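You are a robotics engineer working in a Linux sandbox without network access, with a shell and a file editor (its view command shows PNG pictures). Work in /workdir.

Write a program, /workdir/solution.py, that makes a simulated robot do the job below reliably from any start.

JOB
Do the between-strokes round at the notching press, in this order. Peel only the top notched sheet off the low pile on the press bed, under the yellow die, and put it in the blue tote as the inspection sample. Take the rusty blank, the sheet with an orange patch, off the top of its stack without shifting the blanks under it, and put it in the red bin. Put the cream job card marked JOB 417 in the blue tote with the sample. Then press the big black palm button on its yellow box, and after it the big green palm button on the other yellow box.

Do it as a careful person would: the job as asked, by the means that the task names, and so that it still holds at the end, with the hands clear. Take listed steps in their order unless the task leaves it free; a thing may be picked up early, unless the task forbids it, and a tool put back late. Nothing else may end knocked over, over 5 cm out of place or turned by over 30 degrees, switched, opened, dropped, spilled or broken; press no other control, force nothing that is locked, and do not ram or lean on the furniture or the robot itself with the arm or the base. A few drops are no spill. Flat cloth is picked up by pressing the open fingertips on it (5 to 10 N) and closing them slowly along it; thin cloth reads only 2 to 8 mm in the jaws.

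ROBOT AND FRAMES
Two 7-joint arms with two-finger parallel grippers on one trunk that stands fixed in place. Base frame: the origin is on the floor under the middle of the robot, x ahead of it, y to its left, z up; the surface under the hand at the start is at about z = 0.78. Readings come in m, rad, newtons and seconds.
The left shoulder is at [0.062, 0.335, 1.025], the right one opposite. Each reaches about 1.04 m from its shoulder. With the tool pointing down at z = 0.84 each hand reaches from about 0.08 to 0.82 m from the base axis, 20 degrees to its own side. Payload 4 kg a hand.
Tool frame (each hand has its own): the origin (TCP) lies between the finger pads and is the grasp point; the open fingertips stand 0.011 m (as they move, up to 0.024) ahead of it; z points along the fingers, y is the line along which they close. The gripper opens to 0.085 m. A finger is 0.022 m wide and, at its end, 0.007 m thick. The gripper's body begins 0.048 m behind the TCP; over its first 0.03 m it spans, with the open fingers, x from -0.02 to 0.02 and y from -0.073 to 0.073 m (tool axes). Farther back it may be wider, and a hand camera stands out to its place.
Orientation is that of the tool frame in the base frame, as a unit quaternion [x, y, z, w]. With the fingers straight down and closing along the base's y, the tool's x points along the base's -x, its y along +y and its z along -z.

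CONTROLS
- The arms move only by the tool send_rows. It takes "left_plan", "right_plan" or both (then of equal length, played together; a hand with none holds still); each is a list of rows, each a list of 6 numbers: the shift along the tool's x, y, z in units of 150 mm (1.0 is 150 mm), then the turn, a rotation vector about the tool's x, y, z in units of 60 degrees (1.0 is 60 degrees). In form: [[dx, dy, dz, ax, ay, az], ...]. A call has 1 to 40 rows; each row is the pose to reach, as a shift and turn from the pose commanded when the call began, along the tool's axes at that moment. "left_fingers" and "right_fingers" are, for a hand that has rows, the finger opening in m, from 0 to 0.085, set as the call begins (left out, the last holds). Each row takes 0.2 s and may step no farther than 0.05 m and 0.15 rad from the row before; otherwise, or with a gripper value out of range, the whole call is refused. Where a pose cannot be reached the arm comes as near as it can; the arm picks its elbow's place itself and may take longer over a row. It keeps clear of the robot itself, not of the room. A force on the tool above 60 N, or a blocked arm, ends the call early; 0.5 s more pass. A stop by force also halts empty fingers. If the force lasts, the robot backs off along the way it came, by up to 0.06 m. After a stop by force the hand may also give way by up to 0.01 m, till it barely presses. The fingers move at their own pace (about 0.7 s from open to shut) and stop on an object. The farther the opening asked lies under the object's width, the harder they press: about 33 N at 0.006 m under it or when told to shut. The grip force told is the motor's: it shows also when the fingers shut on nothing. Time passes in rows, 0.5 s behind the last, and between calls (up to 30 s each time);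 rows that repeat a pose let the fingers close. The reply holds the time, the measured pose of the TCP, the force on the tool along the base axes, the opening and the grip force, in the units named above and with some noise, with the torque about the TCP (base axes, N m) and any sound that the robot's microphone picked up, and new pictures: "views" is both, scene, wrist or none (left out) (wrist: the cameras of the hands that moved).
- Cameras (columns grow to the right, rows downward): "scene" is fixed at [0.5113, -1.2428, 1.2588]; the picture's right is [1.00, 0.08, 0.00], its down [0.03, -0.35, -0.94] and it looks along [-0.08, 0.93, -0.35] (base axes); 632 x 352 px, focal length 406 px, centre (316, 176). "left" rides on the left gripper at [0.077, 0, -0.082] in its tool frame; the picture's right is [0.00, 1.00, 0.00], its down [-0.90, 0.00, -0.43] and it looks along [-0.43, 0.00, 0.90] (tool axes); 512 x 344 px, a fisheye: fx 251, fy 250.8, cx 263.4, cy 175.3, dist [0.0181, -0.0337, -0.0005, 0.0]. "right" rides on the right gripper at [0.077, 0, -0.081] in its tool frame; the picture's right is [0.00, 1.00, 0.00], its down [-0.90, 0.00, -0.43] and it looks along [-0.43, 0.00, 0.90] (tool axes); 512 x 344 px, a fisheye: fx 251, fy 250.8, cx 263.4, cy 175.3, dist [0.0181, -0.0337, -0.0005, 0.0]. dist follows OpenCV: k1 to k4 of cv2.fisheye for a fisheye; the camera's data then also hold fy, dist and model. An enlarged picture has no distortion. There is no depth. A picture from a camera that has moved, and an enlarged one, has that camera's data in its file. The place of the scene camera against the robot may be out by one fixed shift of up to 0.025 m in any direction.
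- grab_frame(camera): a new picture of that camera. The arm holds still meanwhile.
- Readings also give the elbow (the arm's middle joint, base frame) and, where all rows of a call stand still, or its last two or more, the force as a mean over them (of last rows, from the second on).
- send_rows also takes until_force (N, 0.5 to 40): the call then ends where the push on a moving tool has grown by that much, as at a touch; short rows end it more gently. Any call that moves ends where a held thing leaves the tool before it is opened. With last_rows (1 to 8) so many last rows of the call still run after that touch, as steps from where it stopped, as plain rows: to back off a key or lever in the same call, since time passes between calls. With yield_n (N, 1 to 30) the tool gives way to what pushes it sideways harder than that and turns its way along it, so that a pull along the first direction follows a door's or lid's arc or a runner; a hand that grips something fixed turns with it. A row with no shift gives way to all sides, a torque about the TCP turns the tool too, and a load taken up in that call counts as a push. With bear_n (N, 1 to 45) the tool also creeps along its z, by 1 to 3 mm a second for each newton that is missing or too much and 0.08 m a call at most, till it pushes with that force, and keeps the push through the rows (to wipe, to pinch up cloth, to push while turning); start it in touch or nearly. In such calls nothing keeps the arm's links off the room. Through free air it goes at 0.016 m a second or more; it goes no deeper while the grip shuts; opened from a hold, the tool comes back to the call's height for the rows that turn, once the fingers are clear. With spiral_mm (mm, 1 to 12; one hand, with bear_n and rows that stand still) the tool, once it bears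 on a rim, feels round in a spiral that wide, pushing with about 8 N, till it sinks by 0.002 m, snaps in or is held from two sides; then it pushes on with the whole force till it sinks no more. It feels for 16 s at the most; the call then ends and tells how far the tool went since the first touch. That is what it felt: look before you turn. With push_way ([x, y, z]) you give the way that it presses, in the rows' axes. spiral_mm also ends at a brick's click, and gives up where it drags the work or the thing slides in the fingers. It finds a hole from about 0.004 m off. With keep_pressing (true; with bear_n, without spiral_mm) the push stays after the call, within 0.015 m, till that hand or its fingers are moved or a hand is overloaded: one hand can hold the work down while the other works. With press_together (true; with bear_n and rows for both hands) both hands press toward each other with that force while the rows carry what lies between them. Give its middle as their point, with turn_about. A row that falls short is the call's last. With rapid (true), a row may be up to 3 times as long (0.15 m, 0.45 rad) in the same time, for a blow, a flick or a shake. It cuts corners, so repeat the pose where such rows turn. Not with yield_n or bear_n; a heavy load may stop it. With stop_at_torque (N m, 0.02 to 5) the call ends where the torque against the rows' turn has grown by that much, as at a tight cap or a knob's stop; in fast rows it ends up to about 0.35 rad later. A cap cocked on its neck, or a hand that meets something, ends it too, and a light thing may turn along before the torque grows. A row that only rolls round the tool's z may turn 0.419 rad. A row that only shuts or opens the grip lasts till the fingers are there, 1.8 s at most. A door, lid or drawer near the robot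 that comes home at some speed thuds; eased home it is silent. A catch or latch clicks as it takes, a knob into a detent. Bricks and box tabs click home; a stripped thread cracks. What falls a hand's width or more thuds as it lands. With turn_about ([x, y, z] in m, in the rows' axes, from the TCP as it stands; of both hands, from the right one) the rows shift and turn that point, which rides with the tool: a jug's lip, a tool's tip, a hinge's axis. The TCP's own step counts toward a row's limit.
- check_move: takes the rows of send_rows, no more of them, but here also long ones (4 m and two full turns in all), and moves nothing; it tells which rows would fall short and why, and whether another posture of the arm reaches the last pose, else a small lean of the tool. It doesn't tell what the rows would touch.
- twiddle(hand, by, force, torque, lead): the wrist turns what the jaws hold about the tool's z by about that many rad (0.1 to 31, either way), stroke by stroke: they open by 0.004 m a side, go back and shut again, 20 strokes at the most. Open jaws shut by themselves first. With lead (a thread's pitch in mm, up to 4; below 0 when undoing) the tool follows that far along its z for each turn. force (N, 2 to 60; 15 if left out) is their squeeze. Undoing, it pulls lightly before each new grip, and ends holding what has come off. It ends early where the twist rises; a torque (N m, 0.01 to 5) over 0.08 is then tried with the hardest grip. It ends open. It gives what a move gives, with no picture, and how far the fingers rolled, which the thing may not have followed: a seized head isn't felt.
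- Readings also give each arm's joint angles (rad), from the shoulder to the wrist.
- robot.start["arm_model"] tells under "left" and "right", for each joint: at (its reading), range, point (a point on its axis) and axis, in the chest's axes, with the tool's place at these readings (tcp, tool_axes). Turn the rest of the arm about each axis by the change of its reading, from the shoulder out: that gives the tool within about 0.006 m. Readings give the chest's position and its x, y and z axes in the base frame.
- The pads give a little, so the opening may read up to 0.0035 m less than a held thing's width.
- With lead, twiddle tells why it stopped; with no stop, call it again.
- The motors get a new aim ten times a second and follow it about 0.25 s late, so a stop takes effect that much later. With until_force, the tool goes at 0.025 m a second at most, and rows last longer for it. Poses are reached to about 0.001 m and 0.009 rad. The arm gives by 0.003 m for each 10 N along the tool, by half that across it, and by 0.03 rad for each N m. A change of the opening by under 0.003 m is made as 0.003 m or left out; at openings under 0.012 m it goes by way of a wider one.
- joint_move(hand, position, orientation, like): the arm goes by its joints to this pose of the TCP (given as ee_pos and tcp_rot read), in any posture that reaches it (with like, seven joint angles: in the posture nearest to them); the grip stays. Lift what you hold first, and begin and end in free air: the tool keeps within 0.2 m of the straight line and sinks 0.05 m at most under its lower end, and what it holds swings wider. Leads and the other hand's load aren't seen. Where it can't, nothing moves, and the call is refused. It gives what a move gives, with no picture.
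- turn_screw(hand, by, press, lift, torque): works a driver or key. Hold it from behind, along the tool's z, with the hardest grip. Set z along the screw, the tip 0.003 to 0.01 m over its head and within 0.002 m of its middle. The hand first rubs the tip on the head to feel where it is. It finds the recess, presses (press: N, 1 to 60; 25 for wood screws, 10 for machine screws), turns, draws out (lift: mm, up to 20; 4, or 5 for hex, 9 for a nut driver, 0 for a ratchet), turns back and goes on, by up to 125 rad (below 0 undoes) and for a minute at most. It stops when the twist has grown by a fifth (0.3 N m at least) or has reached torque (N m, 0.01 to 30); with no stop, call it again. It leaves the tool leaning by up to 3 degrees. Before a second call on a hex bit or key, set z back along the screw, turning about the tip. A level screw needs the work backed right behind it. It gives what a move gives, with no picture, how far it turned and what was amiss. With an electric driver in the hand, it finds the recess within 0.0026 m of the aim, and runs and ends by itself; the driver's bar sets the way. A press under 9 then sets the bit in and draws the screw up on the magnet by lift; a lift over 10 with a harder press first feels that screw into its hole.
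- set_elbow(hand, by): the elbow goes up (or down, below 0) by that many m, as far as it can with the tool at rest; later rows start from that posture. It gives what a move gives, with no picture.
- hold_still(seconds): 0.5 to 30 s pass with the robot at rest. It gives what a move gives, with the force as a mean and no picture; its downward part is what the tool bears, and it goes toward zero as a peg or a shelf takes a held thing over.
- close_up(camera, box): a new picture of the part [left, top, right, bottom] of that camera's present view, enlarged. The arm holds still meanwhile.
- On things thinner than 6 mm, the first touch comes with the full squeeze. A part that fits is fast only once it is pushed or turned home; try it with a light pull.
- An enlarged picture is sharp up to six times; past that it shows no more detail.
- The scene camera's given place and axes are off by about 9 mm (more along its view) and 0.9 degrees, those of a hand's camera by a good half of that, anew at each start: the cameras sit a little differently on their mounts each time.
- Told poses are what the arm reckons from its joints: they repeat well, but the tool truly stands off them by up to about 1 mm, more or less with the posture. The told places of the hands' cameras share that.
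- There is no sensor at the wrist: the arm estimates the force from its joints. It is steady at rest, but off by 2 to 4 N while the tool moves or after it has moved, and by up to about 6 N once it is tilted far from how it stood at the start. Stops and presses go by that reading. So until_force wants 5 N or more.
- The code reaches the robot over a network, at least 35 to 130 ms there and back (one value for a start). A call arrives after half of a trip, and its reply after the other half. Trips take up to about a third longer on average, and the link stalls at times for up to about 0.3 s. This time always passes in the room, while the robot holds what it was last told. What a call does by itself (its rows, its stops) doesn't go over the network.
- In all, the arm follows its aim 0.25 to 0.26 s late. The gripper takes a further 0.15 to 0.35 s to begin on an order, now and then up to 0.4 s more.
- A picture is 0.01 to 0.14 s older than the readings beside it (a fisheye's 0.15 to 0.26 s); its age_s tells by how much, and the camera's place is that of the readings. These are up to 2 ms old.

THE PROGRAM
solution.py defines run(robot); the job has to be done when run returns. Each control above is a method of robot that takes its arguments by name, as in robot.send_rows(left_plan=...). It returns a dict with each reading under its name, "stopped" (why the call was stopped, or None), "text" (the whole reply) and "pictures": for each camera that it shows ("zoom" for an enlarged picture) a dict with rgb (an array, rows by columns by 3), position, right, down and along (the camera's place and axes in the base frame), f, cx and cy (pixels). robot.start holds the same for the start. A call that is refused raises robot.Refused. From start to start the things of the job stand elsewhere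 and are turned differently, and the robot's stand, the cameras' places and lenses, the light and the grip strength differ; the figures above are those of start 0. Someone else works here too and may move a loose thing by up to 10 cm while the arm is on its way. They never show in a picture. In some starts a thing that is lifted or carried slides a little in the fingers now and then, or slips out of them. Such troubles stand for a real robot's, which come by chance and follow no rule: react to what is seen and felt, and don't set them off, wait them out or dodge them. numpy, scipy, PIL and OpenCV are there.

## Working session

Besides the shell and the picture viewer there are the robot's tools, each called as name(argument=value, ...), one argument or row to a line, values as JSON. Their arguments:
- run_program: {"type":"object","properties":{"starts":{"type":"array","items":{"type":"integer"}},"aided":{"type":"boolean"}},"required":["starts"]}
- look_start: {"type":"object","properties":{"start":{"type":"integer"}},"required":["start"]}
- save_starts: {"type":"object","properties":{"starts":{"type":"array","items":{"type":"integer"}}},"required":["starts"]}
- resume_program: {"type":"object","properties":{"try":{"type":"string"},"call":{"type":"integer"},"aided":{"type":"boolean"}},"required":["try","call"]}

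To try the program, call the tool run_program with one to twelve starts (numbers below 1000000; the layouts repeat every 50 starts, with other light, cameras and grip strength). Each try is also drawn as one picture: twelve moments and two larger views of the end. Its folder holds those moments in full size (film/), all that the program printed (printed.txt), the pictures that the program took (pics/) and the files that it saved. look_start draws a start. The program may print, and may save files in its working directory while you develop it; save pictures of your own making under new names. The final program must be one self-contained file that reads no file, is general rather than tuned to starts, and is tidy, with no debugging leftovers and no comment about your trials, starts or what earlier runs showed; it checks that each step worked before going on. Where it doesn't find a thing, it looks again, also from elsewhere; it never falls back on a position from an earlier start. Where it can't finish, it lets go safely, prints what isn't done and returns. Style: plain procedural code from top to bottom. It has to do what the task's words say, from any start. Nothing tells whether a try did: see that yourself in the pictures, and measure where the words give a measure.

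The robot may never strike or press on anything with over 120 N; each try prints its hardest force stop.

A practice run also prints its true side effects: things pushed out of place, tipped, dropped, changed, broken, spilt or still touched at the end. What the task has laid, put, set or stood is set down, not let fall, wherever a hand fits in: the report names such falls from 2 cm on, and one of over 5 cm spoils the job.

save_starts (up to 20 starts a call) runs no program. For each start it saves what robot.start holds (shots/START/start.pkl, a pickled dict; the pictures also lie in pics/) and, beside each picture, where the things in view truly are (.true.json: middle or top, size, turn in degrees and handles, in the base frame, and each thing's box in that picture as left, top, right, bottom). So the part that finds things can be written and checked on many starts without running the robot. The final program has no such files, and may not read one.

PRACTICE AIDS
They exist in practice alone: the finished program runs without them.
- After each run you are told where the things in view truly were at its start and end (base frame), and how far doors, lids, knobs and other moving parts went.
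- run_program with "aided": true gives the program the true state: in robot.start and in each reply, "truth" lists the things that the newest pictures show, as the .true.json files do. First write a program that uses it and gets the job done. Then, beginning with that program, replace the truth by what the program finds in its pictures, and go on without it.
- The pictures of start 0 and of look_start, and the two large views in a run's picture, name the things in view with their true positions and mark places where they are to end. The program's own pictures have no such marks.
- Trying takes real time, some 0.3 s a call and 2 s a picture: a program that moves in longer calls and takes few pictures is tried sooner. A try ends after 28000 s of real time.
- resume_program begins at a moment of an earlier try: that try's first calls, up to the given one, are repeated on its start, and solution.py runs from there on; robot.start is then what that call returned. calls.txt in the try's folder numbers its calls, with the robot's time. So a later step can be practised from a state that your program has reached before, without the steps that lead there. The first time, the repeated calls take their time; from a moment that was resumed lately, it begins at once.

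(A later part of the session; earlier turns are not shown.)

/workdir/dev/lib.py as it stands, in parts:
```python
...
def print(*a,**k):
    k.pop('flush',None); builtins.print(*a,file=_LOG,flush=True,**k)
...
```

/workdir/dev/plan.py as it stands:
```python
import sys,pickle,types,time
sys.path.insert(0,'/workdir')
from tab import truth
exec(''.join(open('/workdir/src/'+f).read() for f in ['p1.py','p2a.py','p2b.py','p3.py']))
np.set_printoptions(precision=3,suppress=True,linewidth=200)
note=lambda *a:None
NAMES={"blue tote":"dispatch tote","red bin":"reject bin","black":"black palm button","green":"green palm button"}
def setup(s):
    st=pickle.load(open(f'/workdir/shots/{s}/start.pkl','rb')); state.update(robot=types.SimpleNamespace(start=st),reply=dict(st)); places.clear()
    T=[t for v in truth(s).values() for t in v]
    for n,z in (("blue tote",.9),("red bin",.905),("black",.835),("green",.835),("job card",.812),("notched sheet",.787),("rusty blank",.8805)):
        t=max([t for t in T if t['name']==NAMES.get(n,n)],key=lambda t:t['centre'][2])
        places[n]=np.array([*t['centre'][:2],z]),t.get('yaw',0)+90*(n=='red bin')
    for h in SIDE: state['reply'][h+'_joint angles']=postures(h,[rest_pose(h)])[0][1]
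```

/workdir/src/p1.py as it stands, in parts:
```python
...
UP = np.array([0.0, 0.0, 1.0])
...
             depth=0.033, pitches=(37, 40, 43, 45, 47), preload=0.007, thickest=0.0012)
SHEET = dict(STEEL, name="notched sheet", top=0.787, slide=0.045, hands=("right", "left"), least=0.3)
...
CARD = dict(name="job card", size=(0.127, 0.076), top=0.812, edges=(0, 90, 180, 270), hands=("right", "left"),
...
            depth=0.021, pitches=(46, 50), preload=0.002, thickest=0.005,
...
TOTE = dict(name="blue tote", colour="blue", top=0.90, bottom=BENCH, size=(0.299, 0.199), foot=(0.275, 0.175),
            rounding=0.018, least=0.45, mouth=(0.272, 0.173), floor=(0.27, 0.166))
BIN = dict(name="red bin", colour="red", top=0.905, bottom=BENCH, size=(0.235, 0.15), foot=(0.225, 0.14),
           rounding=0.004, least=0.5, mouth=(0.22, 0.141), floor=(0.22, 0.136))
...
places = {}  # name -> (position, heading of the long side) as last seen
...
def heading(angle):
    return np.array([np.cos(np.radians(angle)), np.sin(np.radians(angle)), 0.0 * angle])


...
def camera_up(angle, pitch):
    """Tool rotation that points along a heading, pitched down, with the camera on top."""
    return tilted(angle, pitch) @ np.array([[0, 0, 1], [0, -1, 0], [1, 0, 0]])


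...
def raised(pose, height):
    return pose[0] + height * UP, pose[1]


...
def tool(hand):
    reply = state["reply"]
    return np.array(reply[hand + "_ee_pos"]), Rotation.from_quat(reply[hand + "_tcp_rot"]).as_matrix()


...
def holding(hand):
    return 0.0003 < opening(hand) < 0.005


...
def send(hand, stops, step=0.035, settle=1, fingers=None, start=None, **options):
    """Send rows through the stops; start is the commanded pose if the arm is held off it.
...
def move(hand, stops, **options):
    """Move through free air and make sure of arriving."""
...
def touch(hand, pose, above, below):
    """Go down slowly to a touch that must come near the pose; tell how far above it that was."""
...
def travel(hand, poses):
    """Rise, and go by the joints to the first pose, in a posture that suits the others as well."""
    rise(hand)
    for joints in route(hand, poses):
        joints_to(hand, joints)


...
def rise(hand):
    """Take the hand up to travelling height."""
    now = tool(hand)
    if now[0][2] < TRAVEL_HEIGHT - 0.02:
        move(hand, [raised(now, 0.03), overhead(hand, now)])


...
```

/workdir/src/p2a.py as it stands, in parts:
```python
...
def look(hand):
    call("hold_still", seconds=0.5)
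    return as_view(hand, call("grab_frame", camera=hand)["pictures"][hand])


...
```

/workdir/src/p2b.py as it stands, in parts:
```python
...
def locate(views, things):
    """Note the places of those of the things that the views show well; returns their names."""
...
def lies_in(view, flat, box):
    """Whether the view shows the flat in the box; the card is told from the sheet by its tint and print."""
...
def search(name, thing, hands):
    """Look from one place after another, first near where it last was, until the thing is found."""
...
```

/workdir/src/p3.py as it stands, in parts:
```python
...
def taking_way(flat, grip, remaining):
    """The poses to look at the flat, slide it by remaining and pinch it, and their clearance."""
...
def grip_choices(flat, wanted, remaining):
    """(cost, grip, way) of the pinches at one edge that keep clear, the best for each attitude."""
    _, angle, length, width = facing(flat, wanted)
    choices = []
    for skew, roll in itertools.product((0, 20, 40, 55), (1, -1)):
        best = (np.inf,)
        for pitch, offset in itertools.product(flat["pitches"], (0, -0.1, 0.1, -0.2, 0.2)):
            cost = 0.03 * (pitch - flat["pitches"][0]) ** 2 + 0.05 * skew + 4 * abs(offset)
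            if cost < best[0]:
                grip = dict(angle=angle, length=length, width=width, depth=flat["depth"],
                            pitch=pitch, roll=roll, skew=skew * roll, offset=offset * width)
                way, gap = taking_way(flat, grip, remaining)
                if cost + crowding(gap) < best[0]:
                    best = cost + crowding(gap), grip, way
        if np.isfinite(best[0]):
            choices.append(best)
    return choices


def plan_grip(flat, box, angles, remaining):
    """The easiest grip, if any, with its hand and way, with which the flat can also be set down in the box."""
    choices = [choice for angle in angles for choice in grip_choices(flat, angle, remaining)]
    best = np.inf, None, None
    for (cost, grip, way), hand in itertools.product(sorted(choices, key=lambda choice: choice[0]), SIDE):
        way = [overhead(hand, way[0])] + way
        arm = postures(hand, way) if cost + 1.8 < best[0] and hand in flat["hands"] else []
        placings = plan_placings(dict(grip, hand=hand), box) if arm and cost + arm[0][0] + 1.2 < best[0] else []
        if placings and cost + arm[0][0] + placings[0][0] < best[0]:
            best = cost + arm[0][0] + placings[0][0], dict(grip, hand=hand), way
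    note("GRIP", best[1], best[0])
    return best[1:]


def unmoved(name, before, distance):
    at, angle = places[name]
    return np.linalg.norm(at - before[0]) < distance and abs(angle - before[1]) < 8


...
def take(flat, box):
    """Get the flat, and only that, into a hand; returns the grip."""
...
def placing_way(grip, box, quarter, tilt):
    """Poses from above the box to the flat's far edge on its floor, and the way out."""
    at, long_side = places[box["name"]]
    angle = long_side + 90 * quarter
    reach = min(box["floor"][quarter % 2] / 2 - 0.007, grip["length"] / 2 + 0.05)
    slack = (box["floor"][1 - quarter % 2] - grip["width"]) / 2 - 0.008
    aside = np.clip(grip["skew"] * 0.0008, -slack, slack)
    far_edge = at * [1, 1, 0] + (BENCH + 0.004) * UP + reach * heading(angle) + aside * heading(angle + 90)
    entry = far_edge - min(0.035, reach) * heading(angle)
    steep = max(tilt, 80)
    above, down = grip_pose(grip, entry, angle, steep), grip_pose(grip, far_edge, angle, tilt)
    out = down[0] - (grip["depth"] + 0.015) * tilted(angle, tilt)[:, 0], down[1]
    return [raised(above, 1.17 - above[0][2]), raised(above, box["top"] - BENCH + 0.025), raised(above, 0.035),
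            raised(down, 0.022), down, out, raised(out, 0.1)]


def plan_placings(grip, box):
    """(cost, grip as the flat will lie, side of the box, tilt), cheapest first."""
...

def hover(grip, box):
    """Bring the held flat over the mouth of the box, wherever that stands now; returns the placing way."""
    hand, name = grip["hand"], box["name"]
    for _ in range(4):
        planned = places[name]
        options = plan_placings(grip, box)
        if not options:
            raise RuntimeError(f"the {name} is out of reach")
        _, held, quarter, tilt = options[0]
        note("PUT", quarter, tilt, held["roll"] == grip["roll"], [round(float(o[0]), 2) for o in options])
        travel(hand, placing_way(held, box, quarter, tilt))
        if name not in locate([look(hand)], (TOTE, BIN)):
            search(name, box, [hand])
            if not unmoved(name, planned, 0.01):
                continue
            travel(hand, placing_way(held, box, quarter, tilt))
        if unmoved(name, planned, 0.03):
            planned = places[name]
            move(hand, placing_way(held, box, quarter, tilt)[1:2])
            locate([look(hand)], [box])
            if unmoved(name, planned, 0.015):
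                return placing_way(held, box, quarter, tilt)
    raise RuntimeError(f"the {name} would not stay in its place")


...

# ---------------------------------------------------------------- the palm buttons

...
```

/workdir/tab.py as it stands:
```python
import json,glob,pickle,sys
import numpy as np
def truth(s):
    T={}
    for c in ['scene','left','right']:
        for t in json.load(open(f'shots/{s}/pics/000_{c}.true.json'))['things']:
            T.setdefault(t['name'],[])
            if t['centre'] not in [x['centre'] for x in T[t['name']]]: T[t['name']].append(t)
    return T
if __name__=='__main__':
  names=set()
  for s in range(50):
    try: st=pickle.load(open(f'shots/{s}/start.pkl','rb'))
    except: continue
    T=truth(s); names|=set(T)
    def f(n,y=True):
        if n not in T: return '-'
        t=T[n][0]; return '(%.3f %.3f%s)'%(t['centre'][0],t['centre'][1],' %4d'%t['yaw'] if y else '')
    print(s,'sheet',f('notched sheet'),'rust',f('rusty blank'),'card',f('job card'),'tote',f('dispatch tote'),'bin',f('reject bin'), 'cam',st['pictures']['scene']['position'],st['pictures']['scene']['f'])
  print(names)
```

```bash
cd /workdir; python3 - <<'EOF'
p='src/p1.py'; s=open(p).read()
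s=s.replace("pitches=(37, 40, 43, 45, 47), preload=0.007,","pitches=(37, 40, 43, 46), preload=0.009,")
open(p,'w').write(s)
p='src/p3.py'; s=open(p).read()
s=s.replace("itertools.product((0, 20, 40, 55), (1, -1))","itertools.product((0, 20, 40, 60), (1, -1))")
s=s.replace("(0, -0.1, 0.1, -0.2, 0.2))","(0, -0.1, 0.1, -0.2, 0.2, -0.3, 0.3))")
s=s.replace("cost = 0.03 * (pitch - flat[\"pitches\"][0]) ** 2 + 0.05 * skew + 4 * abs(offset)","cost = 0.004 * (pitch - flat[\"pitches\"][0]) ** 3 + 0.05 * skew + 6 * abs(offset)")
s=s.replace('''            best = cost + arm[0][0] + placings[0][0], dict(grip, hand=hand), way''','''            best = cost + arm[0][0] + placings[0][0], dict(grip, hand=hand), way''')
old=s[s.index('def hover('):s.index('# ---------------------------------------------------------------- the palm buttons')]
new='''def hover(grip, box, options):
    """Bring the held flat over the box, wherever that stands now; returns the placing way."""
    hand, name = grip["hand"], box["name"]
    for _ in range(4):
        planned = places[name]
        if not options:
            raise RuntimeError(f"the {name} is out of reach")
        _, held, quarter, tilt = options[0]
        note("PUT", quarter, tilt, held["roll"] == grip["roll"], [round(float(o[0]), 2) for o in options])
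        travel(hand, placing_way(held, box, quarter, tilt))
        if name not in locate([look(hand)], [box]):
            search(name, box, [hand])
            travel(hand, placing_way(held, box, quarter, tilt))
        if unmoved(name, planned, 0.02):
            return placing_way(held, box, quarter, tilt)
        options = plan_placings(grip, box)
    raise RuntimeError(f"the {name} would not stay in its place")


def set_down(hand, way):
    """Stand the held flat on its far edge, leaning over, and let it go; it may have slid out a little."""
    move(hand, way[1:4], settle=0)
    lift = touch(hand, way[4], 0.033, 0.012)
    send(hand, [tool(hand)], fingers=0.016, settle=3)
    move(hand, [raised(pose, max(lift, 0)) for pose in way[5:]], step=0.015)
    move(hand, way[:1])


def carry(flat, grip, box, options):
    """Lift the held flat clear and set it down in the box, or stop where it is lost."""
    hand = grip["hand"]
    for _ in range(3):
        try:
            rise(hand, -heading(grip["angle"]) * (0.05 if flat is SHEET else 0))
            return set_down(hand, hover(grip, box, options))
        except RuntimeError as trouble:
            note("TROUBLE", trouble)
            if not holding(hand):
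                return rise(hand)
    raise RuntimeError(f"the {flat['name']} could not be set down")


def transfer(flat, box):
    """Take the flat, set it down in the box and see that it lies there."""
    grip, options = take(flat, box)
    hand = grip["hand"]
    carry(flat, grip, box, options)
    if not lies_in(look(hand), flat, box):
        for pitch in (70, 100):
            travel(hand, [(places[box["name"]][0] + 0.2 * UP, camera_up(0, pitch))])
            if lies_in(look(hand), flat, box):
                return
        raise RuntimeError(f"the {flat['name']} is not in the {box['name']}")


'''
s=s.replace(old,new)
s=s.replace('''raised(above, 0.035),
            raised(down, 0.022), down''','''raised(above, 0.05),
            raised(down, 0.035), down''')
open(p,'w').write(s)
EOF
cat > /tmp/p.py <<'EOF'
exec(open('/workdir/dev/plan.py').read())
for s in range(int(sys.argv[1]),50,2):
    setup(s); out=[]
    for flat,box in ((SHEET,TOTE),(BLANK,BIN),(CARD,TOTE)):
        t0=time.time(); g,way=plan_grip(flat,box,flat['edges'],flat['slide'])
        if not g: out.append('NONE'); continue
        t1=time.time(); o=plan_placings(g,box)[0]
        out.append('%s a%-3d p%d r%2d s%3d o%3.0f g%2.0f q%d t%d%s (%.0f,%.1f)'%(g['hand'][0],g['angle'],g['pitch'],g['roll'],g['skew'],1000*g['offset'],1000*taking_way(flat,g,flat['slide'])[1],o[2],o[3],' F'[o[1]['roll']!=g['roll']],t1-t0,time.time()-t1))
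    print('%2d'%s,' | '.join(out),flush=True)
EOF
(python3 /tmp/p.py 0 > /tmp/p0.txt & python3 /tmp/p.py 1 > /tmp/p1.txt; wait); sort -n /tmp/p0.txt /tmp/p1.txt | sed 's/  */ /g'
```

```text
 0 r a13 p37 r 1 s 0 o 0 g 7 q3 t70 (1,0.5) | l a0 p37 r 1 s 0 o-37 g15 q1 t70 (2,0.5) | r a90 p46 r-1 s 0 o 0 g 8 q0 t46 (4,1.1)
 1 r a13 p37 r 1 s 0 o 0 g 7 q3 t62 (2,0.8) | l a0 p37 r-1 s 0 o-37 g15 q3 t70 (2,0.8) | r a90 p46 r-1 s 0 o 0 g 8 q0 t46 (9,1.0)
 2 r a13 p37 r 1 s 0 o 0 g 7 q3 t70 (3,0.7) | l a0 p37 r-1 s 0 o-37 g15 q3 t78 (2,0.7) | r a180 p46 r-1 s 0 o 0 g 8 q0 t66 (3,1.1)
 3 r a13 p37 r-1 s 0 o 0 g 7 q1 t70 (4,0.8) | l a0 p37 r-1 s 0 o-37 g15 q1 t78 (2,0.6) | r a180 p46 r-1 s 0 o 0 g 8 q2 t66 (6,1.1)
 4 r a13 p37 r 1 s 0 o 0 g 7 q1 t62 (1,0.7) | l a0 p37 r-1 s 0 o-37 g15 q1 t70 (2,0.5) | r a180 p46 r-1 s 0 o 0 g 8 q2 t66 (5,1.1)
 5 r a13 p37 r-1 s 0 o 0 g 7 q1 t62 (1,0.6) | l a0 p40 r-1 s 0 o-37 g 9 q3 t70 (2,0.7) | r a90 p50 r-1 s 0 o 0 g 6 q1 t58 (7,1.2)
 6 r a13 p37 r-1 s 0 o 0 g 7 q3 t70 (2,0.5) | l a0 p37 r 1 s 0 o-37 g15 q1 t70 (2,0.5) | r a90 p46 r-1 s 0 o 0 g 8 q0 t46 (8,1.8)
 7 r a13 p37 r-1 s 0 o 0 g 7 q1 t62 (4,0.9) | l a0 p37 r 1 s 0 o-37 g15 q1 t78 (3,1.1) | r a180 p46 r-1 s 0 o 0 g 8 q0 t66 (9,1.1)
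 8 r a13 p37 r-1 s 0 o 0 g 7 q3 t70 (2,0.8) | l a0 p37 r-1 s 0 o-37 g15 q1 t70 (2,0.7) | r a180 p46 r-1 s 0 o 13 g 6 q0 t62 (6,1.1)
 9 r a13 p37 r-1 s 0 o 0 g 7 q3 t70 (2,0.5) | l a0 p37 r-1 s 0 o-37 g15 q1 t70 (1,0.5) | r a180 p46 r-1 s 0 o 0 g 8 q0 t66 (6,1.1)
10 r a13 p37 r-1 s 0 o 0 g 7 q3 t62 (2,0.7) | l a0 p37 r-1 s 0 o-37 g15 q3 t78 (1,0.5) | r a270 p46 r 1 s 0 o 0 g 8 q2 t46 (6,1.2)
11 r a13 p37 r 1 s 0 o 0 g 7 q3 t62 (1,0.5) | l a0 p37 r-1 s 0 o-37 g15 q3 t70 (2,0.5) | r a180 p46 r 1 s 0 o 0 g 8 q3 t62 (3,1.1)
12 r a13 p37 r-1 s 0 o 0 g 7 q1 t62 (2,0.6) | l a0 p37 r-1 s 0 o-37 g15 q1 t70 (2,0.6) | r a180 p46 r-1 s 0 o 0 g 8 q1 t62 (5,1.0)
13 r a13 p37 r 1 s 0 o 0 g 7 q1 t62 (2,0.5) | l a0 p37 r-1 s 0 o-37 g15 q1 t70 (2,0.5) | r a90 p46 r-1 s 0 o 0 g 8 q3 t58 (5,1.8)
14 r a13 p37 r-1 s 0 o 0 g 7 q3 t70 (2,0.5) | l a0 p37 r-1 s 0 o-37 g15 q1 t70 (2,0.7) | r a180 p46 r-1 s 0 o 0 g 8 q0 t66 (6,1.1)
15 r a13 p37 r-1 s 0 o 0 g 7 q1 t62 (2,0.7) | l a0 p37 r 1 s 0 o-37 g15 q3 t78 (2,0.5) | r a270 p46 r 1 s 0 o 0 g 8 q3 t58 (6,1.0)
16 r a13 p37 r-1 s 0 o 0 g 7 q3 t62 (4,0.6) | l a0 p37 r-1 s 0 o-37 g15 q3 t78 (2,0.7) | r a180 p46 r-1 s 0 o 0 g 8 q2 t78 (9,1.0)
17 r a13 p37 r 1 s 0 o 0 g 7 q1 t70 (2,0.5) | l a0 p40 r 1 s 0 o-37 g11 q3 t78 (2,0.5) | r a180 p46 r-1 s 0 o 0 g 8 q2 t66 (5,1.1)
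18 r a13 p37 r-1 s 0 o 0 g 7 q1 t62 (1,0.5) | l a0 p37 r-1 s 0 o-37 g15 q1 t70 (2,0.5) | r a180 p46 r-1 s 0 o 0 g 7 q1 t62 (6,1.2)
19 r a13 p37 r 1 s 0 o 0 g 7 q3 t62 (1,0.5) | l a0 p37 r-1 s 0 o-37 g15 q3 t70 (2,0.5) | r a180 p46 r-1 s 0 o 0 g 8 q0 t78 (5,1.1)
20 r a13 p37 r-1 s 0 o 0 g 7 q1 t70 (2,0.5) | l a0 p37 r 1 s 0 o-37 g15 q3 t78 (2,0.6) | r a90 p46 r-1 s 0 o 0 g 8 q2 t46 (5,1.3)
21 r a13 p37 r-1 s 0 o 0 g 7 q1 t70 (3,0.9) | l a0 p37 r 1 s 0 o-37 g15 q3 t78 (2,0.8) | r a90 p46 r-1 s 0 o 0 g 8 q2 t46 (7,1.1)
22 r a13 p37 r-1 s 0 o 0 g 7 q1 t62 (2,0.8) | l a0 p37 r-1 s 0 o-37 g15 q3 t70 (2,0.9) | r a270 p46 r 1 s 0 o 0 g 8 q0 t46 (6,1.5)
23 r a13 p37 r 1 s 0 o 0 g 7 q3 t70 (2,0.5) | l a0 p37 r-1 s 0 o-37 g15 q3 t78 (2,0.5) | r a180 p46 r-1 s 0 o 0 g 8 q0 t66 (11,1.3)
24 r a13 p37 r-1 s 0 o 0 g 7 q1 t70 (4,0.8) | l a0 p37 r 1 s 0 o-37 g15 q3 t78 (2,0.8) | r a90 p46 r-1 s 0 o 0 g 8 q2 t46 (13,1.6)
25 r a13 p37 r-1 s 0 o 0 g 7 q3 t62 (2,0.8) | l a0 p37 r-1 s 0 o-37 g15 q3 t70 (2,0.8) | r a180 p46 r-1 s 0 o 0 g 8 q3 t62 (10,1.5)
26 r a13 p37 r-1 s 0 o 0 g 7 q1 t62 (5,1.0) | l a0 p37 r-1 s 0 o-37 g15 q3 t78 (3,0.7) | r a180 p46 r-1 s 0 o 0 g 8 q0 t66 (9,1.3)
27 r a13 p37 r 1 s 0 o 0 g 7 q1 t70 (4,0.8) | l a0 p37 r-1 s 0 o-37 g15 q1 t70 (2,0.6) | r a180 p46 r-1 s-20 o 0 g 9 q3 t62 (9,1.1)
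28 r a13 p37 r 1 s 0 o 0 g 7 q3 t70 (1,0.5) | l a0 p37 r-1 s 0 o-37 g15 q1 t70 (2,0.5) | r a90 p50 r-1 s-20 o 0 g 6 q0 t50 (4,1.3)
29 r a13 p40 r 1 s 0 o 0 g 6 q1 t62 (2,0.5) | l a0 p37 r-1 s 0 o-37 g15 q3 t70 (2,0.5) | r a180 p46 r-1 s 0 o 0 g 8 q3 t62 (8,1.1)
30 r a13 p37 r 1 s 0 o 0 g 7 q3 t70 (3,0.8) | l a0 p37 r-1 s 0 o-37 g15 q3 t70 (2,0.8) | r a180 p46 r-1 s 0 o 0 g 8 q0 t66 (9,1.1)
31 r a13 p37 r-1 s 0 o 0 g 7 q3 t70 (2,0.6) | l a0 p37 r-1 s 0 o-37 g15 q3 t70 (2,0.6) | r a180 p46 r-1 s 0 o 0 g 8 q3 t62 (7,1.2)
32 r a13 p37 r-1 s 0 o 0 g 7 q3 t62 (2,0.6) | l a0 p37 r 1 s 0 o-37 g15 q3 t78 (2,0.8) | r a270 p46 r 1 s 0 o 0 g 8 q1 t58 (6,1.6)
33 r a13 p37 r-1 s 0 o 0 g 7 q3 t62 (3,0.5) | l a0 p37 r-1 s 0 o-37 g15 q3 t78 (2,0.6) | r a0 p50 r 1 s 0 o 0 g 8 q0 t66 (8,1.2)
34 r a13 p37 r 1 s 0 o 0 g 7 q1 t62 (2,0.5) | l a0 p37 r 1 s 0 o-37 g15 q3 t70 (2,0.5) | r a270 p46 r 1 s 0 o 0 g 8 q1 t58 (8,1.7)
35 r a13 p37 r-1 s 0 o 0 g 7 q3 t70 (2,0.5) | l a0 p37 r 1 s 0 o-37 g15 q3 t70 (1,0.5) | r a90 p46 r-1 s 0 o 0 g 8 q0 t46 (5,1.0)
36 r a13 p37 r 1 s 0 o 0 g 7 q1 t62 (3,0.5) | l a0 p37 r-1 s 0 o-37 g15 q3 t78 (1,0.5) | r a180 p46 r-1 s 0 o 0 g 8 q0 t66 (7,1.0)
37 r a13 p37 r 1 s 0 o 0 g 7 q1 t70 (1,0.5) | l a0 p37 r-1 s 0 o-37 g15 q1 t70 (1,0.5) | r a180 p46 r-1 s 0 o 0 g 8 q2 t66 (13,1.7)
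38 r a13 p37 r 1 s 0 o 0 g 7 q3 t70 (3,0.5) | l a0 p37 r 1 s 0 o-37 g15 q3 t70 (2,0.5) | r a90 p50 r-1 s 0 o 0 g 8 q0 t46 (11,1.4)
39 r a13 p37 r 1 s 0 o 0 g 7 q3 t70 (3,0.8) | l a0 p37 r-1 s 0 o-37 g15 q1 t70 (2,0.8) | r a0 p46 r 1 s 0 o 0 g 8 q2 t66 (8,1.3)
40 r a13 p37 r 1 s 0 o 0 g 7 q1 t62 (4,0.9) | l a0 p40 r-1 s 0 o-37 g10 q1 t70 (3,0.9) | r a180 p46 r-1 s 0 o 0 g 8 q0 t66 (11,1.5)
41 NONE | l a0 p37 r-1 s 0 o-37 g15 q3 t70 (2,0.8) | r a0 p50 r 1 s 0 o 0 g 5 q2 t66 (11,1.6)
42 r a13 p37 r-1 s 0 o-37 g 7 q3 t62 (3,0.8) | l a0 p37 r-1 s 0 o-37 g15 q1 t70 (2,0.5) | r a90 p46 r-1 s 0 o 0 g 8 q2 t58 (5,1.7)
43 r a13 p37 r-1 s 0 o 0 g 7 q1 t62 (2,0.8) | l a0 p37 r-1 s 0 o-37 g15 q3 t78 (2,0.8) | r a90 p46 r-1 s 0 o 0 g 8 q1 t58 (9,1.5)
44 r a13 p37 r-1 s 0 o 0 g 7 q1 t62 (5,0.8) | l a0 p37 r-1 s 0 o-37 g15 q1 t78 (2,0.7) | r a180 p46 r-1 s 0 o 0 g 8 q0 t78 (8,1.5)
45 r a13 p37 r-1 s 0 o 0 g 7 q1 t62 (2,0.7) | l a0 p37 r-1 s 0 o-37 g15 q3 t70 (2,0.7) | r a270 p50 r 1 s 0 o 0 g 8 q0 t46 (6,1.4)
46 r a13 p37 r-1 s 0 o 0 g 7 q1 t62 (2,0.5) | l a0 p37 r-1 s 0 o-37 g15 q3 t70 (1,0.5) | r a180 p46 r-1 s 0 o 0 g 8 q1 t62 (3,1.2)
47 r a13 p37 r 1 s 0 o 0 g 7 q1 t62 (2,0.7) | l a0 p37 r-1 s 0 o-37 g15 q1 t78 (2,0.7) | r a180 p46 r-1 s 0 o 0 g 8 q3 t62 (10,1.4)
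48 r a13 p37 r 1 s 0 o 0 g 7 q3 t62 (1,0.5) | l a0 p37 r-1 s 0 o-37 g15 q3 t78 (2,0.6) | r a90 p46 r-1 s 0 o 0 g 8 q0 t46 (5,1.3)
49 r a13 p43 r 1 s 0 o 0 g 7 q3 t70 (4,0.7) | l a0 p37 r-1 s 0 o-37 g15 q1 t70 (2,0.7) | r a180 p46 r-1 s 0 o 0 g 8 q0 t66 (9,1.5)
```

```bash
cd /workdir; ls; ls src dev; wc -l src/*.py; cat dev/mk.sh; cat src/p1.py
```

```text
dev
log.txt
pics
runs
shots
solution.py
src
start0
tab.py
dev:
blk.py
coll.py
e1.py
e10.py
e2.py
e3.py
e4.py
e5.py
e6.py
e7.py
e8.py
e9.py
fr.py
grid.py
held.sh
kin.py
lg.sh
lib.py
mk.sh
mont.py
offline.py
pe.sh
plan.py
steps.py
study.py
t4.py

src:
p1.py
p2_truth.py
p2a.py
p2b.py
p3.py
shim.py
t1.py
t2.py
t3.py
t4.py
t4x.py
  364 src/p1.py
   24 src/p2_truth.py
  138 src/p2a.py
  234 src/p2b.py
  380 src/p3.py
   41 src/shim.py
   25 src/t1.py
   10 src/t2.py
   21 src/t3.py
   27 src/t4.py
   38 src/t4x.py
 1302 total
#!/bin/bash
cd /workdir/src
case $1 in
 dev) cat p1.py p2a.py p2b.py p3.py shim.py $2 > ../solution.py;;
 final) cat p1.py p2a.py p2b.py p3.py | grep -v '^ *note(' > ../solution.py;;
esac
"""The between-strokes round at the notching press.

Each flat thing is slid part way off its support, pinched by its faces, tilted up
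about its far edge and set down in its box. Then the two palm buttons are pressed.
Lengths are in metres and angles in degrees; a pose is (position, rotation matrix).
"""
import itertools

import cv2
import numpy as np
from scipy.optimize import least_squares, minimize
from scipy.spatial.transform import Rotation

UP = np.array([0.0, 0.0, 1.0])
SIDE = {"left": 1, "right": -1}
DIRECTIONS = np.array([np.cos(np.arange(72) * np.pi / 36), np.sin(np.arange(72) * np.pi / 36)])
BENCH = 0.78
TRAVEL_HEIGHT = 1.13
BUTTON_TOP = 0.857

# The flat things. top: the height where it lies. edges: the headings to come from.
# standoff, lean, spread: the hand's distance from the edge, pitch and opening as it looks and slides.
# spot, press, slide: where and how hard the fingertips bear, and how far they draw it.
# depth, pitches, preload: reach of the pads over the edge, their slopes, their first push.
STEEL = dict(size=(0.185, 0.12), edges=(0,), standoff=0.076, lean=55, spread=0.085, spot=-0.003, press=7,
             depth=0.033, pitches=(37, 40, 43, 46), preload=0.009, thickest=0.0012)
SHEET = dict(STEEL, name="notched sheet", top=0.787, slide=0.045, hands=("right", "left"), least=0.3)
BLANK = dict(STEEL, name="rusty blank", top=0.8805, slide=0.037, hands=("left",), least=0.55)
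CARD = dict(name="job card", size=(0.127, 0.076), top=0.812, edges=(0, 90, 180, 270), hands=("right", "left"),
            standoff=0.047, lean=70, spread=0.03, spot=0.008, press=5, slide=0.017,
            depth=0.021, pitches=(46, 50), preload=0.002, thickest=0.005,
            colour="white", bottom=0.81, foot=(0.127, 0.076), rounding=0.002, least=0.85)

# The boxes: outer size at the top and at the foot, corner radius, and inner mouth and floor.
TOTE = dict(name="blue tote", colour="blue", top=0.90, bottom=BENCH, size=(0.299, 0.199), foot=(0.275, 0.175),
            rounding=0.018, least=0.45, mouth=(0.272, 0.173), floor=(0.27, 0.166))
BIN = dict(name="red bin", colour="red", top=0.905, bottom=BENCH, size=(0.235, 0.15), foot=(0.225, 0.14),
           rounding=0.004, least=0.5, mouth=(0.22, 0.141), floor=(0.22, 0.136))
BUTTON_BOX = dict(name="button box", colour="yellow", top=0.835, bottom=BENCH, size=(0.075, 0.075),
                  foot=(0.075, 0.075), rounding=0.006, least=0.5)

# Fixed furniture to keep off, as x and y spans from the black palm button and a z span.
FURNITURE = [
    ((-0.34, 0.07), (-1.2, 1.0), (0.70, BENCH)),     # bench
    ((-0.05, 0.05), (0.14, 0.50), (BENCH, 0.84)),    # control box
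    ((-0.032, -0.008), (0.163, 0.187), (0.84, 0.857)),  # reset button
    ((-0.023, 0.013), (0.252, 0.288), (0.84, 0.871)),  # mode selector
    ((-0.03, 0.0), (0.32, 0.40), (0.84, 0.857)),     # stop and start buttons
    ((-0.025, 0.025), (0.425, 0.475), (0.84, 0.885)),  # emergency stop
    ((-0.15, -0.06), (-0.91, -0.81), (BENCH, 0.88)),  # mains isolator
    ((0.331, 0.8), (-0.45, 0.05), (0.877, 1.7)),     # die and ram
    ((0.22, 0.8), (-0.7, -0.35), (1.2, 2.0)),        # flywheel
    ((-0.05, 0.09), (0.8, 0.96), (BENCH, 1.05)),     # bottle
]
# The robot's own arm columns and mast, in the base frame.
COLUMNS = [((0.0, 0.12), (0.27, 0.39), (0.7, 1.1)), ((0.0, 0.12), (-0.39, -0.27), (0.7, 1.1)),
           ((-0.10, -0.02), (-0.04, 0.04), (0.7, 1.6))]

# Where a hand looks over the bench from: x, y to its own side, z, heading and pitch.
OUTLOOKS = [(0.47, 0.22, 1.17, 0, 62), (0.44, 0.52, 1.17, 0, 72), (0.36, 0.06, 1.17, 0, 62),
            (0.42, 0.30, 1.14, 90, 80), (0.42, 0.42, 1.14, -80, 80), (0.34, 0.40, 1.20, 0, 60)]

state = {}   # the robot, its last reply and the hand cameras' mounts
places = {}  # name -> (position, heading of the long side) as last seen


# ---------------------------------------------------------------- geometry

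def heading(angle):
    return np.array([np.cos(np.radians(angle)), np.sin(np.radians(angle)), 0.0 * angle])


def turned(axis, angle):
    return Rotation.from_rotvec(np.multiply(axis, np.radians(angle))).as_matrix()


def tilted(angle, tilt):
    """Axes (ahead, left, normal) of a plane that slopes down towards a heading."""
    return turned(UP, angle) @ turned([0, 1, 0], tilt)


def camera_up(angle, pitch):
    """Tool rotation that points along a heading, pitched down, with the camera on top."""
    return tilted(angle, pitch) @ np.array([[0, 0, 1], [0, -1, 0], [1, 0, 0]])


def tip_ahead(opening):
    """How far the fingertips stand ahead of the TCP at this opening."""
    return np.sqrt(0.0575 ** 2 - (opening / 2 - 0.0056) ** 2) - 0.033


def raised(pose, height):
    return pose[0] + height * UP, pose[1]


def between(start, stops, step, turn):
    """Poses from start through the stops, at most step (m) and turn (rad) apart."""
    poses = []
    for (p, a), (q, b) in zip([start] + stops, stops):
        twist = Rotation.from_matrix(a.T @ b).as_rotvec()
        count = int(np.ceil(max(np.linalg.norm(q - p) / step, np.linalg.norm(twist) / turn, 1)))
        for share in np.arange(1, count + 1) / count:
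            poses.append((p + (q - p) * share, a @ Rotation.from_rotvec(twist * share).as_matrix()))
    return poses


# ---------------------------------------------------------------- clearance

def hand_balls(opening):
    """Spheres (x, y, z, radius) in the tool frame that cover the hand and wrist."""
    tip, bend = tip_ahead(opening), 0.8 * (1 - opening / 0.085)
    link = np.array([opening / 2 + 0.0245, tip - 0.051])
    knuckle = np.array([0.0306 + 0.0315 * np.cos(bend) + 0.0038 * np.sin(bend),
                        -0.0835 + 0.0315 * np.sin(bend) - 0.0038 * np.cos(bend)])
    balls = [(0, 0, z, 0.04) for z in (-0.09, -0.115, -0.14)]
    balls += [(0, 0, z, 0.047) for z in (-0.18, -0.22, -0.26, -0.31)]
    balls += [(0.082, 0, -0.088, 0.024), (-0.048, 0, -0.09, 0.026),
              (0.06, 0.027, -0.152, 0.024), (0.06, -0.027, -0.152, 0.024)]
    for sx, sy in itertools.product((-1, 1), repeat=2):
        balls += [(sx * 0.007, sy * (opening / 2 + 0.004), tip - back, 0.004) for back in (0.004, 0.018, 0.033)]
        balls += [(sx * 0.011, sy * y, z, 0.009) for y, z in (link, (link + knuckle) / 2, knuckle)]
    return np.array(balls)


def obstacles(target):
    """Blocks (origin, heading, spans) for the furniture, buttons and box walls found so far."""
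    blocks = [(np.zeros(3), 0, spans) for spans in COLUMNS]
    if "black" in places:
        blocks += [(places["black"][0] * [1, 1, 0], 0, spans) for spans in FURNITURE]
    for colour in {"black", "green"} & set(places) - {target}:
        blocks.append((places[colour][0] * [1, 1, 0], 0, ((-0.04, 0.04), (-0.04, 0.04), (BENCH, BUTTON_TOP))))
    for box in (TOTE, BIN):
        if box["name"] in places:
            at, angle = places[box["name"]]
            (a, b), (c, d) = np.divide(box["mouth"], 2), np.divide(box["size"], 2)
            walls = [((a, c), (-d, d)), ((-c, -a), (-d, d)), ((-c, c), (b, d)), ((-c, c), (-d, -b))]
            blocks += [(at * [1, 1, 0], angle, wall + ((BENCH, box["top"]),)) for wall in walls]
    return blocks


def clearance(poses, opening, loaded=False, target=None):
    """Smallest gap between the hand at these poses, loaded or not, and any obstacle but its target."""
    balls = np.vstack([hand_balls(opening)] + [(0, 0, 0.04, 0.13)] * loaded)
    points = np.array([p + balls[:, :3] @ rotation.T for p, rotation in poses])
    gap = 1.0
    for origin, angle, spans in obstacles(target):
        low, high = np.transpose(spans)
        local = (points - origin) @ turned(UP, angle)
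        outside = np.maximum(low - local, local - high)
        distance = np.linalg.norm(np.maximum(outside, 0), axis=2) + np.minimum(outside.max(axis=2), 0)
        gap = min(gap, (distance - balls[:, 3]).min())
    return gap


def crowding(gap):
    """Cost of passing an obstacle this closely."""
    return np.inf if gap < 0.003 else 100 * max(0.012 - gap, 0)


# ---------------------------------------------------------------- arm model

def forward(hand, joints):
    """Tool positions and rotations, joint points and joint axes for a batch of postures."""
    model = state["robot"].start["arm_model"][hand]
    rotation = np.tile(np.eye(3), (len(joints), 1, 1))
    shift = np.tile(state["robot"].start["chest position"], (len(joints), 1))
    points, axes = [], []
    for i, (axis, point) in enumerate(zip(np.array(model["axis"]), np.array(model["point"]))):
        points.append(rotation @ point + shift)
        axes.append(rotation @ axis)
        step = Rotation.from_rotvec(np.outer(joints[:, i] - model["at"][i], axis)).as_matrix()
        shift = shift + np.einsum("nij,nj->ni", rotation, point - step @ point)
        rotation = rotation @ step
    return (rotation @ model["tcp"] + shift, rotation @ np.transpose(model["tool_axes"]),
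            np.stack(points, 1), np.stack(axes, 1))


def joint_limits(hand):
    return np.transpose(state["robot"].start["arm_model"][hand]["range"])


def inverse(hand, joints, pose, rounds):
    """Damped least squares from a batch of postures to a pose; also tells which arrived."""
    for _ in range(rounds):
        tcp, rotation, points, axes = forward(hand, joints)
        twist = Rotation.from_matrix(pose[1] @ rotation.transpose(0, 2, 1)).as_rotvec()
        error = np.hstack([pose[0] - tcp, 0.3 * twist])
        rates = np.concatenate([np.cross(axes, tcp[:, None] - points), 0.3 * axes], axis=2)
        step = rates @ np.linalg.solve(rates.transpose(0, 2, 1) @ rates + 1e-3 * np.eye(6), error[..., None])
        step = step[..., 0] / np.maximum(1, 2 * np.abs(step).max(axis=1))
        joints = np.clip(joints + step, *joint_limits(hand))
    return joints, np.linalg.norm(error, axis=1) < 0.002


def strain(hand, joints):
    """Cost of postures near joint limits, twisted, with a straight wrist or a low or inward elbow."""
    low, high = joint_limits(hand)
    room = np.minimum(joints - low, high - joints) * [1, 1, 1, 2, 1, 1, 1]
    elbow = forward(hand, joints)[2][:, 3]
    return (10 * (np.maximum(0.5 - room, 0) ** 2).sum(axis=1) + 2 * np.maximum(0.4 - np.abs(joints[:, 5]), 0)
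            + 10 * np.maximum(1.27 - elbow[:, 2], 0) + 5 * np.maximum(0.2 - SIDE[hand] * elbow[:, 1], 0)
            + 10 * np.maximum(-0.05 - elbow[:, 0], 0) + 0.8 * joints[:, 2] ** 2)


def postures(hand, poses):
    """(cost, joints) at the first pose from which the other poses can be followed, cheapest first."""
    now = np.array(state["reply"][hand + "_joint angles"])
    seeds = np.random.default_rng(0).uniform([-1.5, 0, -1, 0.6, -1, 0.5, -3], [1.5, 1, 1, 2, 1, 1.8, 3], (50, 7))
    first, arrived = inverse(hand, np.vstack([now, seeds]), poses[0], 25)
    first = joints = first[arrived]
    if not len(first):
        return []
    cost = strain(hand, first) + 1.5 * (first[:, 5] < 0)
    for stop in between(poses[0], poses[1:], 0.08, 0.35):
        joints, arrived = inverse(hand, joints, stop, 4)
        cost = np.where(arrived, np.maximum(cost, strain(hand, joints)), np.inf)
    cost += 0.1 * np.linalg.norm(first - now, axis=1)
    return [(cost[i], first[i]) for i in np.argsort(cost) if np.isfinite(cost[i])]


# ---------------------------------------------------------------- motion

def call(control, **arguments):
    """Use a control; readings that its reply lacks are kept from the one before."""
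    state["reply"] = {**state["reply"], **getattr(state["robot"], control)(**arguments)}
    return state["reply"]


def tool(hand):
    reply = state["reply"]
    return np.array(reply[hand + "_ee_pos"]), Rotation.from_quat(reply[hand + "_tcp_rot"]).as_matrix()


def opening(hand):
    return state["reply"][hand + "_width"]


def holding(hand):
    return 0.0003 < opening(hand) < 0.005


def as_rows(start, poses):
    origin, axes = start
    return [np.r_[axes.T @ (p - origin) / 0.15,
                  Rotation.from_matrix(axes.T @ rotation).as_rotvec(degrees=True) / 60].tolist()
            for p, rotation in poses]


def send(hand, stops, step=0.035, settle=1, fingers=None, start=None, **options):
    """Send rows through the stops; start is the commanded pose if the arm is held off it.

    Returns why the robot stopped early, or None.
    """
    start = start or tool(hand)
    poses = between(start, stops, step, 0.11) + [stops[-1]] * settle
    if fingers is not None:
        options[hand + "_fingers"] = float(fingers)
    while poses:
        batch, poses = poses[:26], poses[26:]
        stopped = call("send_rows", **{hand + "_plan": as_rows(start, batch)}, **options)["stopped"]
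        if stopped:
            return stopped
        start = batch[-1]
    return None


def move(hand, stops, **options):
    """Move through free air and make sure of arriving."""
    stopped = send(hand, stops, **options)
    if not stopped and np.linalg.norm(tool(hand)[0] - stops[-1][0]) > 0.0015:
        stopped = send(hand, stops[-1:])
    if stopped or np.linalg.norm(tool(hand)[0] - stops[-1][0]) > 0.006:
        raise RuntimeError(f"the {hand} hand did not arrive ({stopped or 'out of reach'})")


def touch(hand, pose, above, below):
    """Go down slowly to a touch that must come near the pose; tell how far above it that was."""
    for _ in range(3):
        stopped = send(hand, [raised(pose, -below - 0.008)], step=0.002, settle=0, until_force=5)
        height = tool(hand)[0][2] - pose[0][2]
        if not stopped or height < -below:
            break
        if height < above:
            return height
    raise RuntimeError(f"the {hand} hand felt no touch where it should")


def pose_of(hand, joints):
    tcp, rotation, _, _ = forward(hand, joints[None])
    return tcp[0], rotation[0]


def joints_to(hand, joints, halvings=3):
    """Go to a posture; a move that the robot refuses is made in halves."""
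    at, rotation = pose_of(hand, joints)
    try:
        stopped = call("joint_move", hand=hand, position=at.tolist(), like=joints.tolist(),
                       orientation=Rotation.from_matrix(rotation).as_quat().tolist())["stopped"]
    except state["robot"].Refused as refusal:
        if not halvings:
            raise RuntimeError(f"the {hand} arm's move was refused ({refusal})") from None
        joints_to(hand, (joints + state["reply"][hand + "_joint angles"]) / 2, halvings - 1)
        joints_to(hand, joints, halvings - 1)
    else:
        if stopped:
            raise RuntimeError(f"the {hand} arm was stopped on its way ({stopped})")


def can_swing(hand, start, end):
    """Whether the hand stays high and clear on the straight way between two postures."""
    tcp, rotation, _, _ = forward(hand, np.linspace(start, end, 20)[1:])
    return (tcp[:, 2].min() > 1.05 and rotation[:, 2, 2].max() < 0.2
            and clearance(list(zip(tcp, rotation)), 0.085, holding(hand)) > 0.02)


def route(hand, poses):
    """Postures that lead to the first pose and suit the others.

    Where the straight way is blocked, the wrist is turned over at the resting place.
    """
    now = np.array(state["reply"][hand + "_joint angles"])
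    rest = postures(hand, [rest_pose(hand)])[0][1]
    goals = [joints for _, joints in postures(hand, poses)]
    for group, count in itertools.product((goals[:5], goals[5:25]), range(4)):
        for goal in group:
            for stops in itertools.combinations([np.r_[rest[:4], now[4:]], rest, np.r_[rest[:4], goal[4:]]], count):
                way = [now, *stops, goal]
                if all(can_swing(hand, start, end) for start, end in zip(way, way[1:])):
                    return way[1:]
    raise RuntimeError(f"the {hand} arm found no way to its work")


def travel(hand, poses):
    """Rise, and go by the joints to the first pose, in a posture that suits the others as well."""
    rise(hand)
    for joints in route(hand, poses):
        joints_to(hand, joints)


def rest_pose(hand):
    return np.array([0.25, 0.66 * SIDE[hand], 1.18]), camera_up(60 * SIDE[hand], 80)


def overhead(hand, pose):
    """The pose at travelling height, back from the press and leaning as the arm finds easy."""
    at = np.array([min(pose[0][0], 0.55), pose[0][1], TRAVEL_HEIGHT])
    easy = 0.8 * (at - [0.06, 0.33 * SIDE[hand], TRAVEL_HEIGHT]) - UP
    return at, Rotation.align_vectors([easy], [pose[1][:, 2]])[0].as_matrix() @ pose[1]


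def rise(hand):
    """Take the hand up to travelling height."""
    now = tool(hand)
    if now[0][2] < TRAVEL_HEIGHT - 0.02:
        move(hand, [raised(now, 0.03), overhead(hand, now)])


def use_only(hand):
    """Put the other arm to rest."""
    other = "left" if hand == "right" else "right"
    if np.linalg.norm(tool(other)[0] - rest_pose(other)[0]) > 0.03:
        travel(other, [rest_pose(other)])
```

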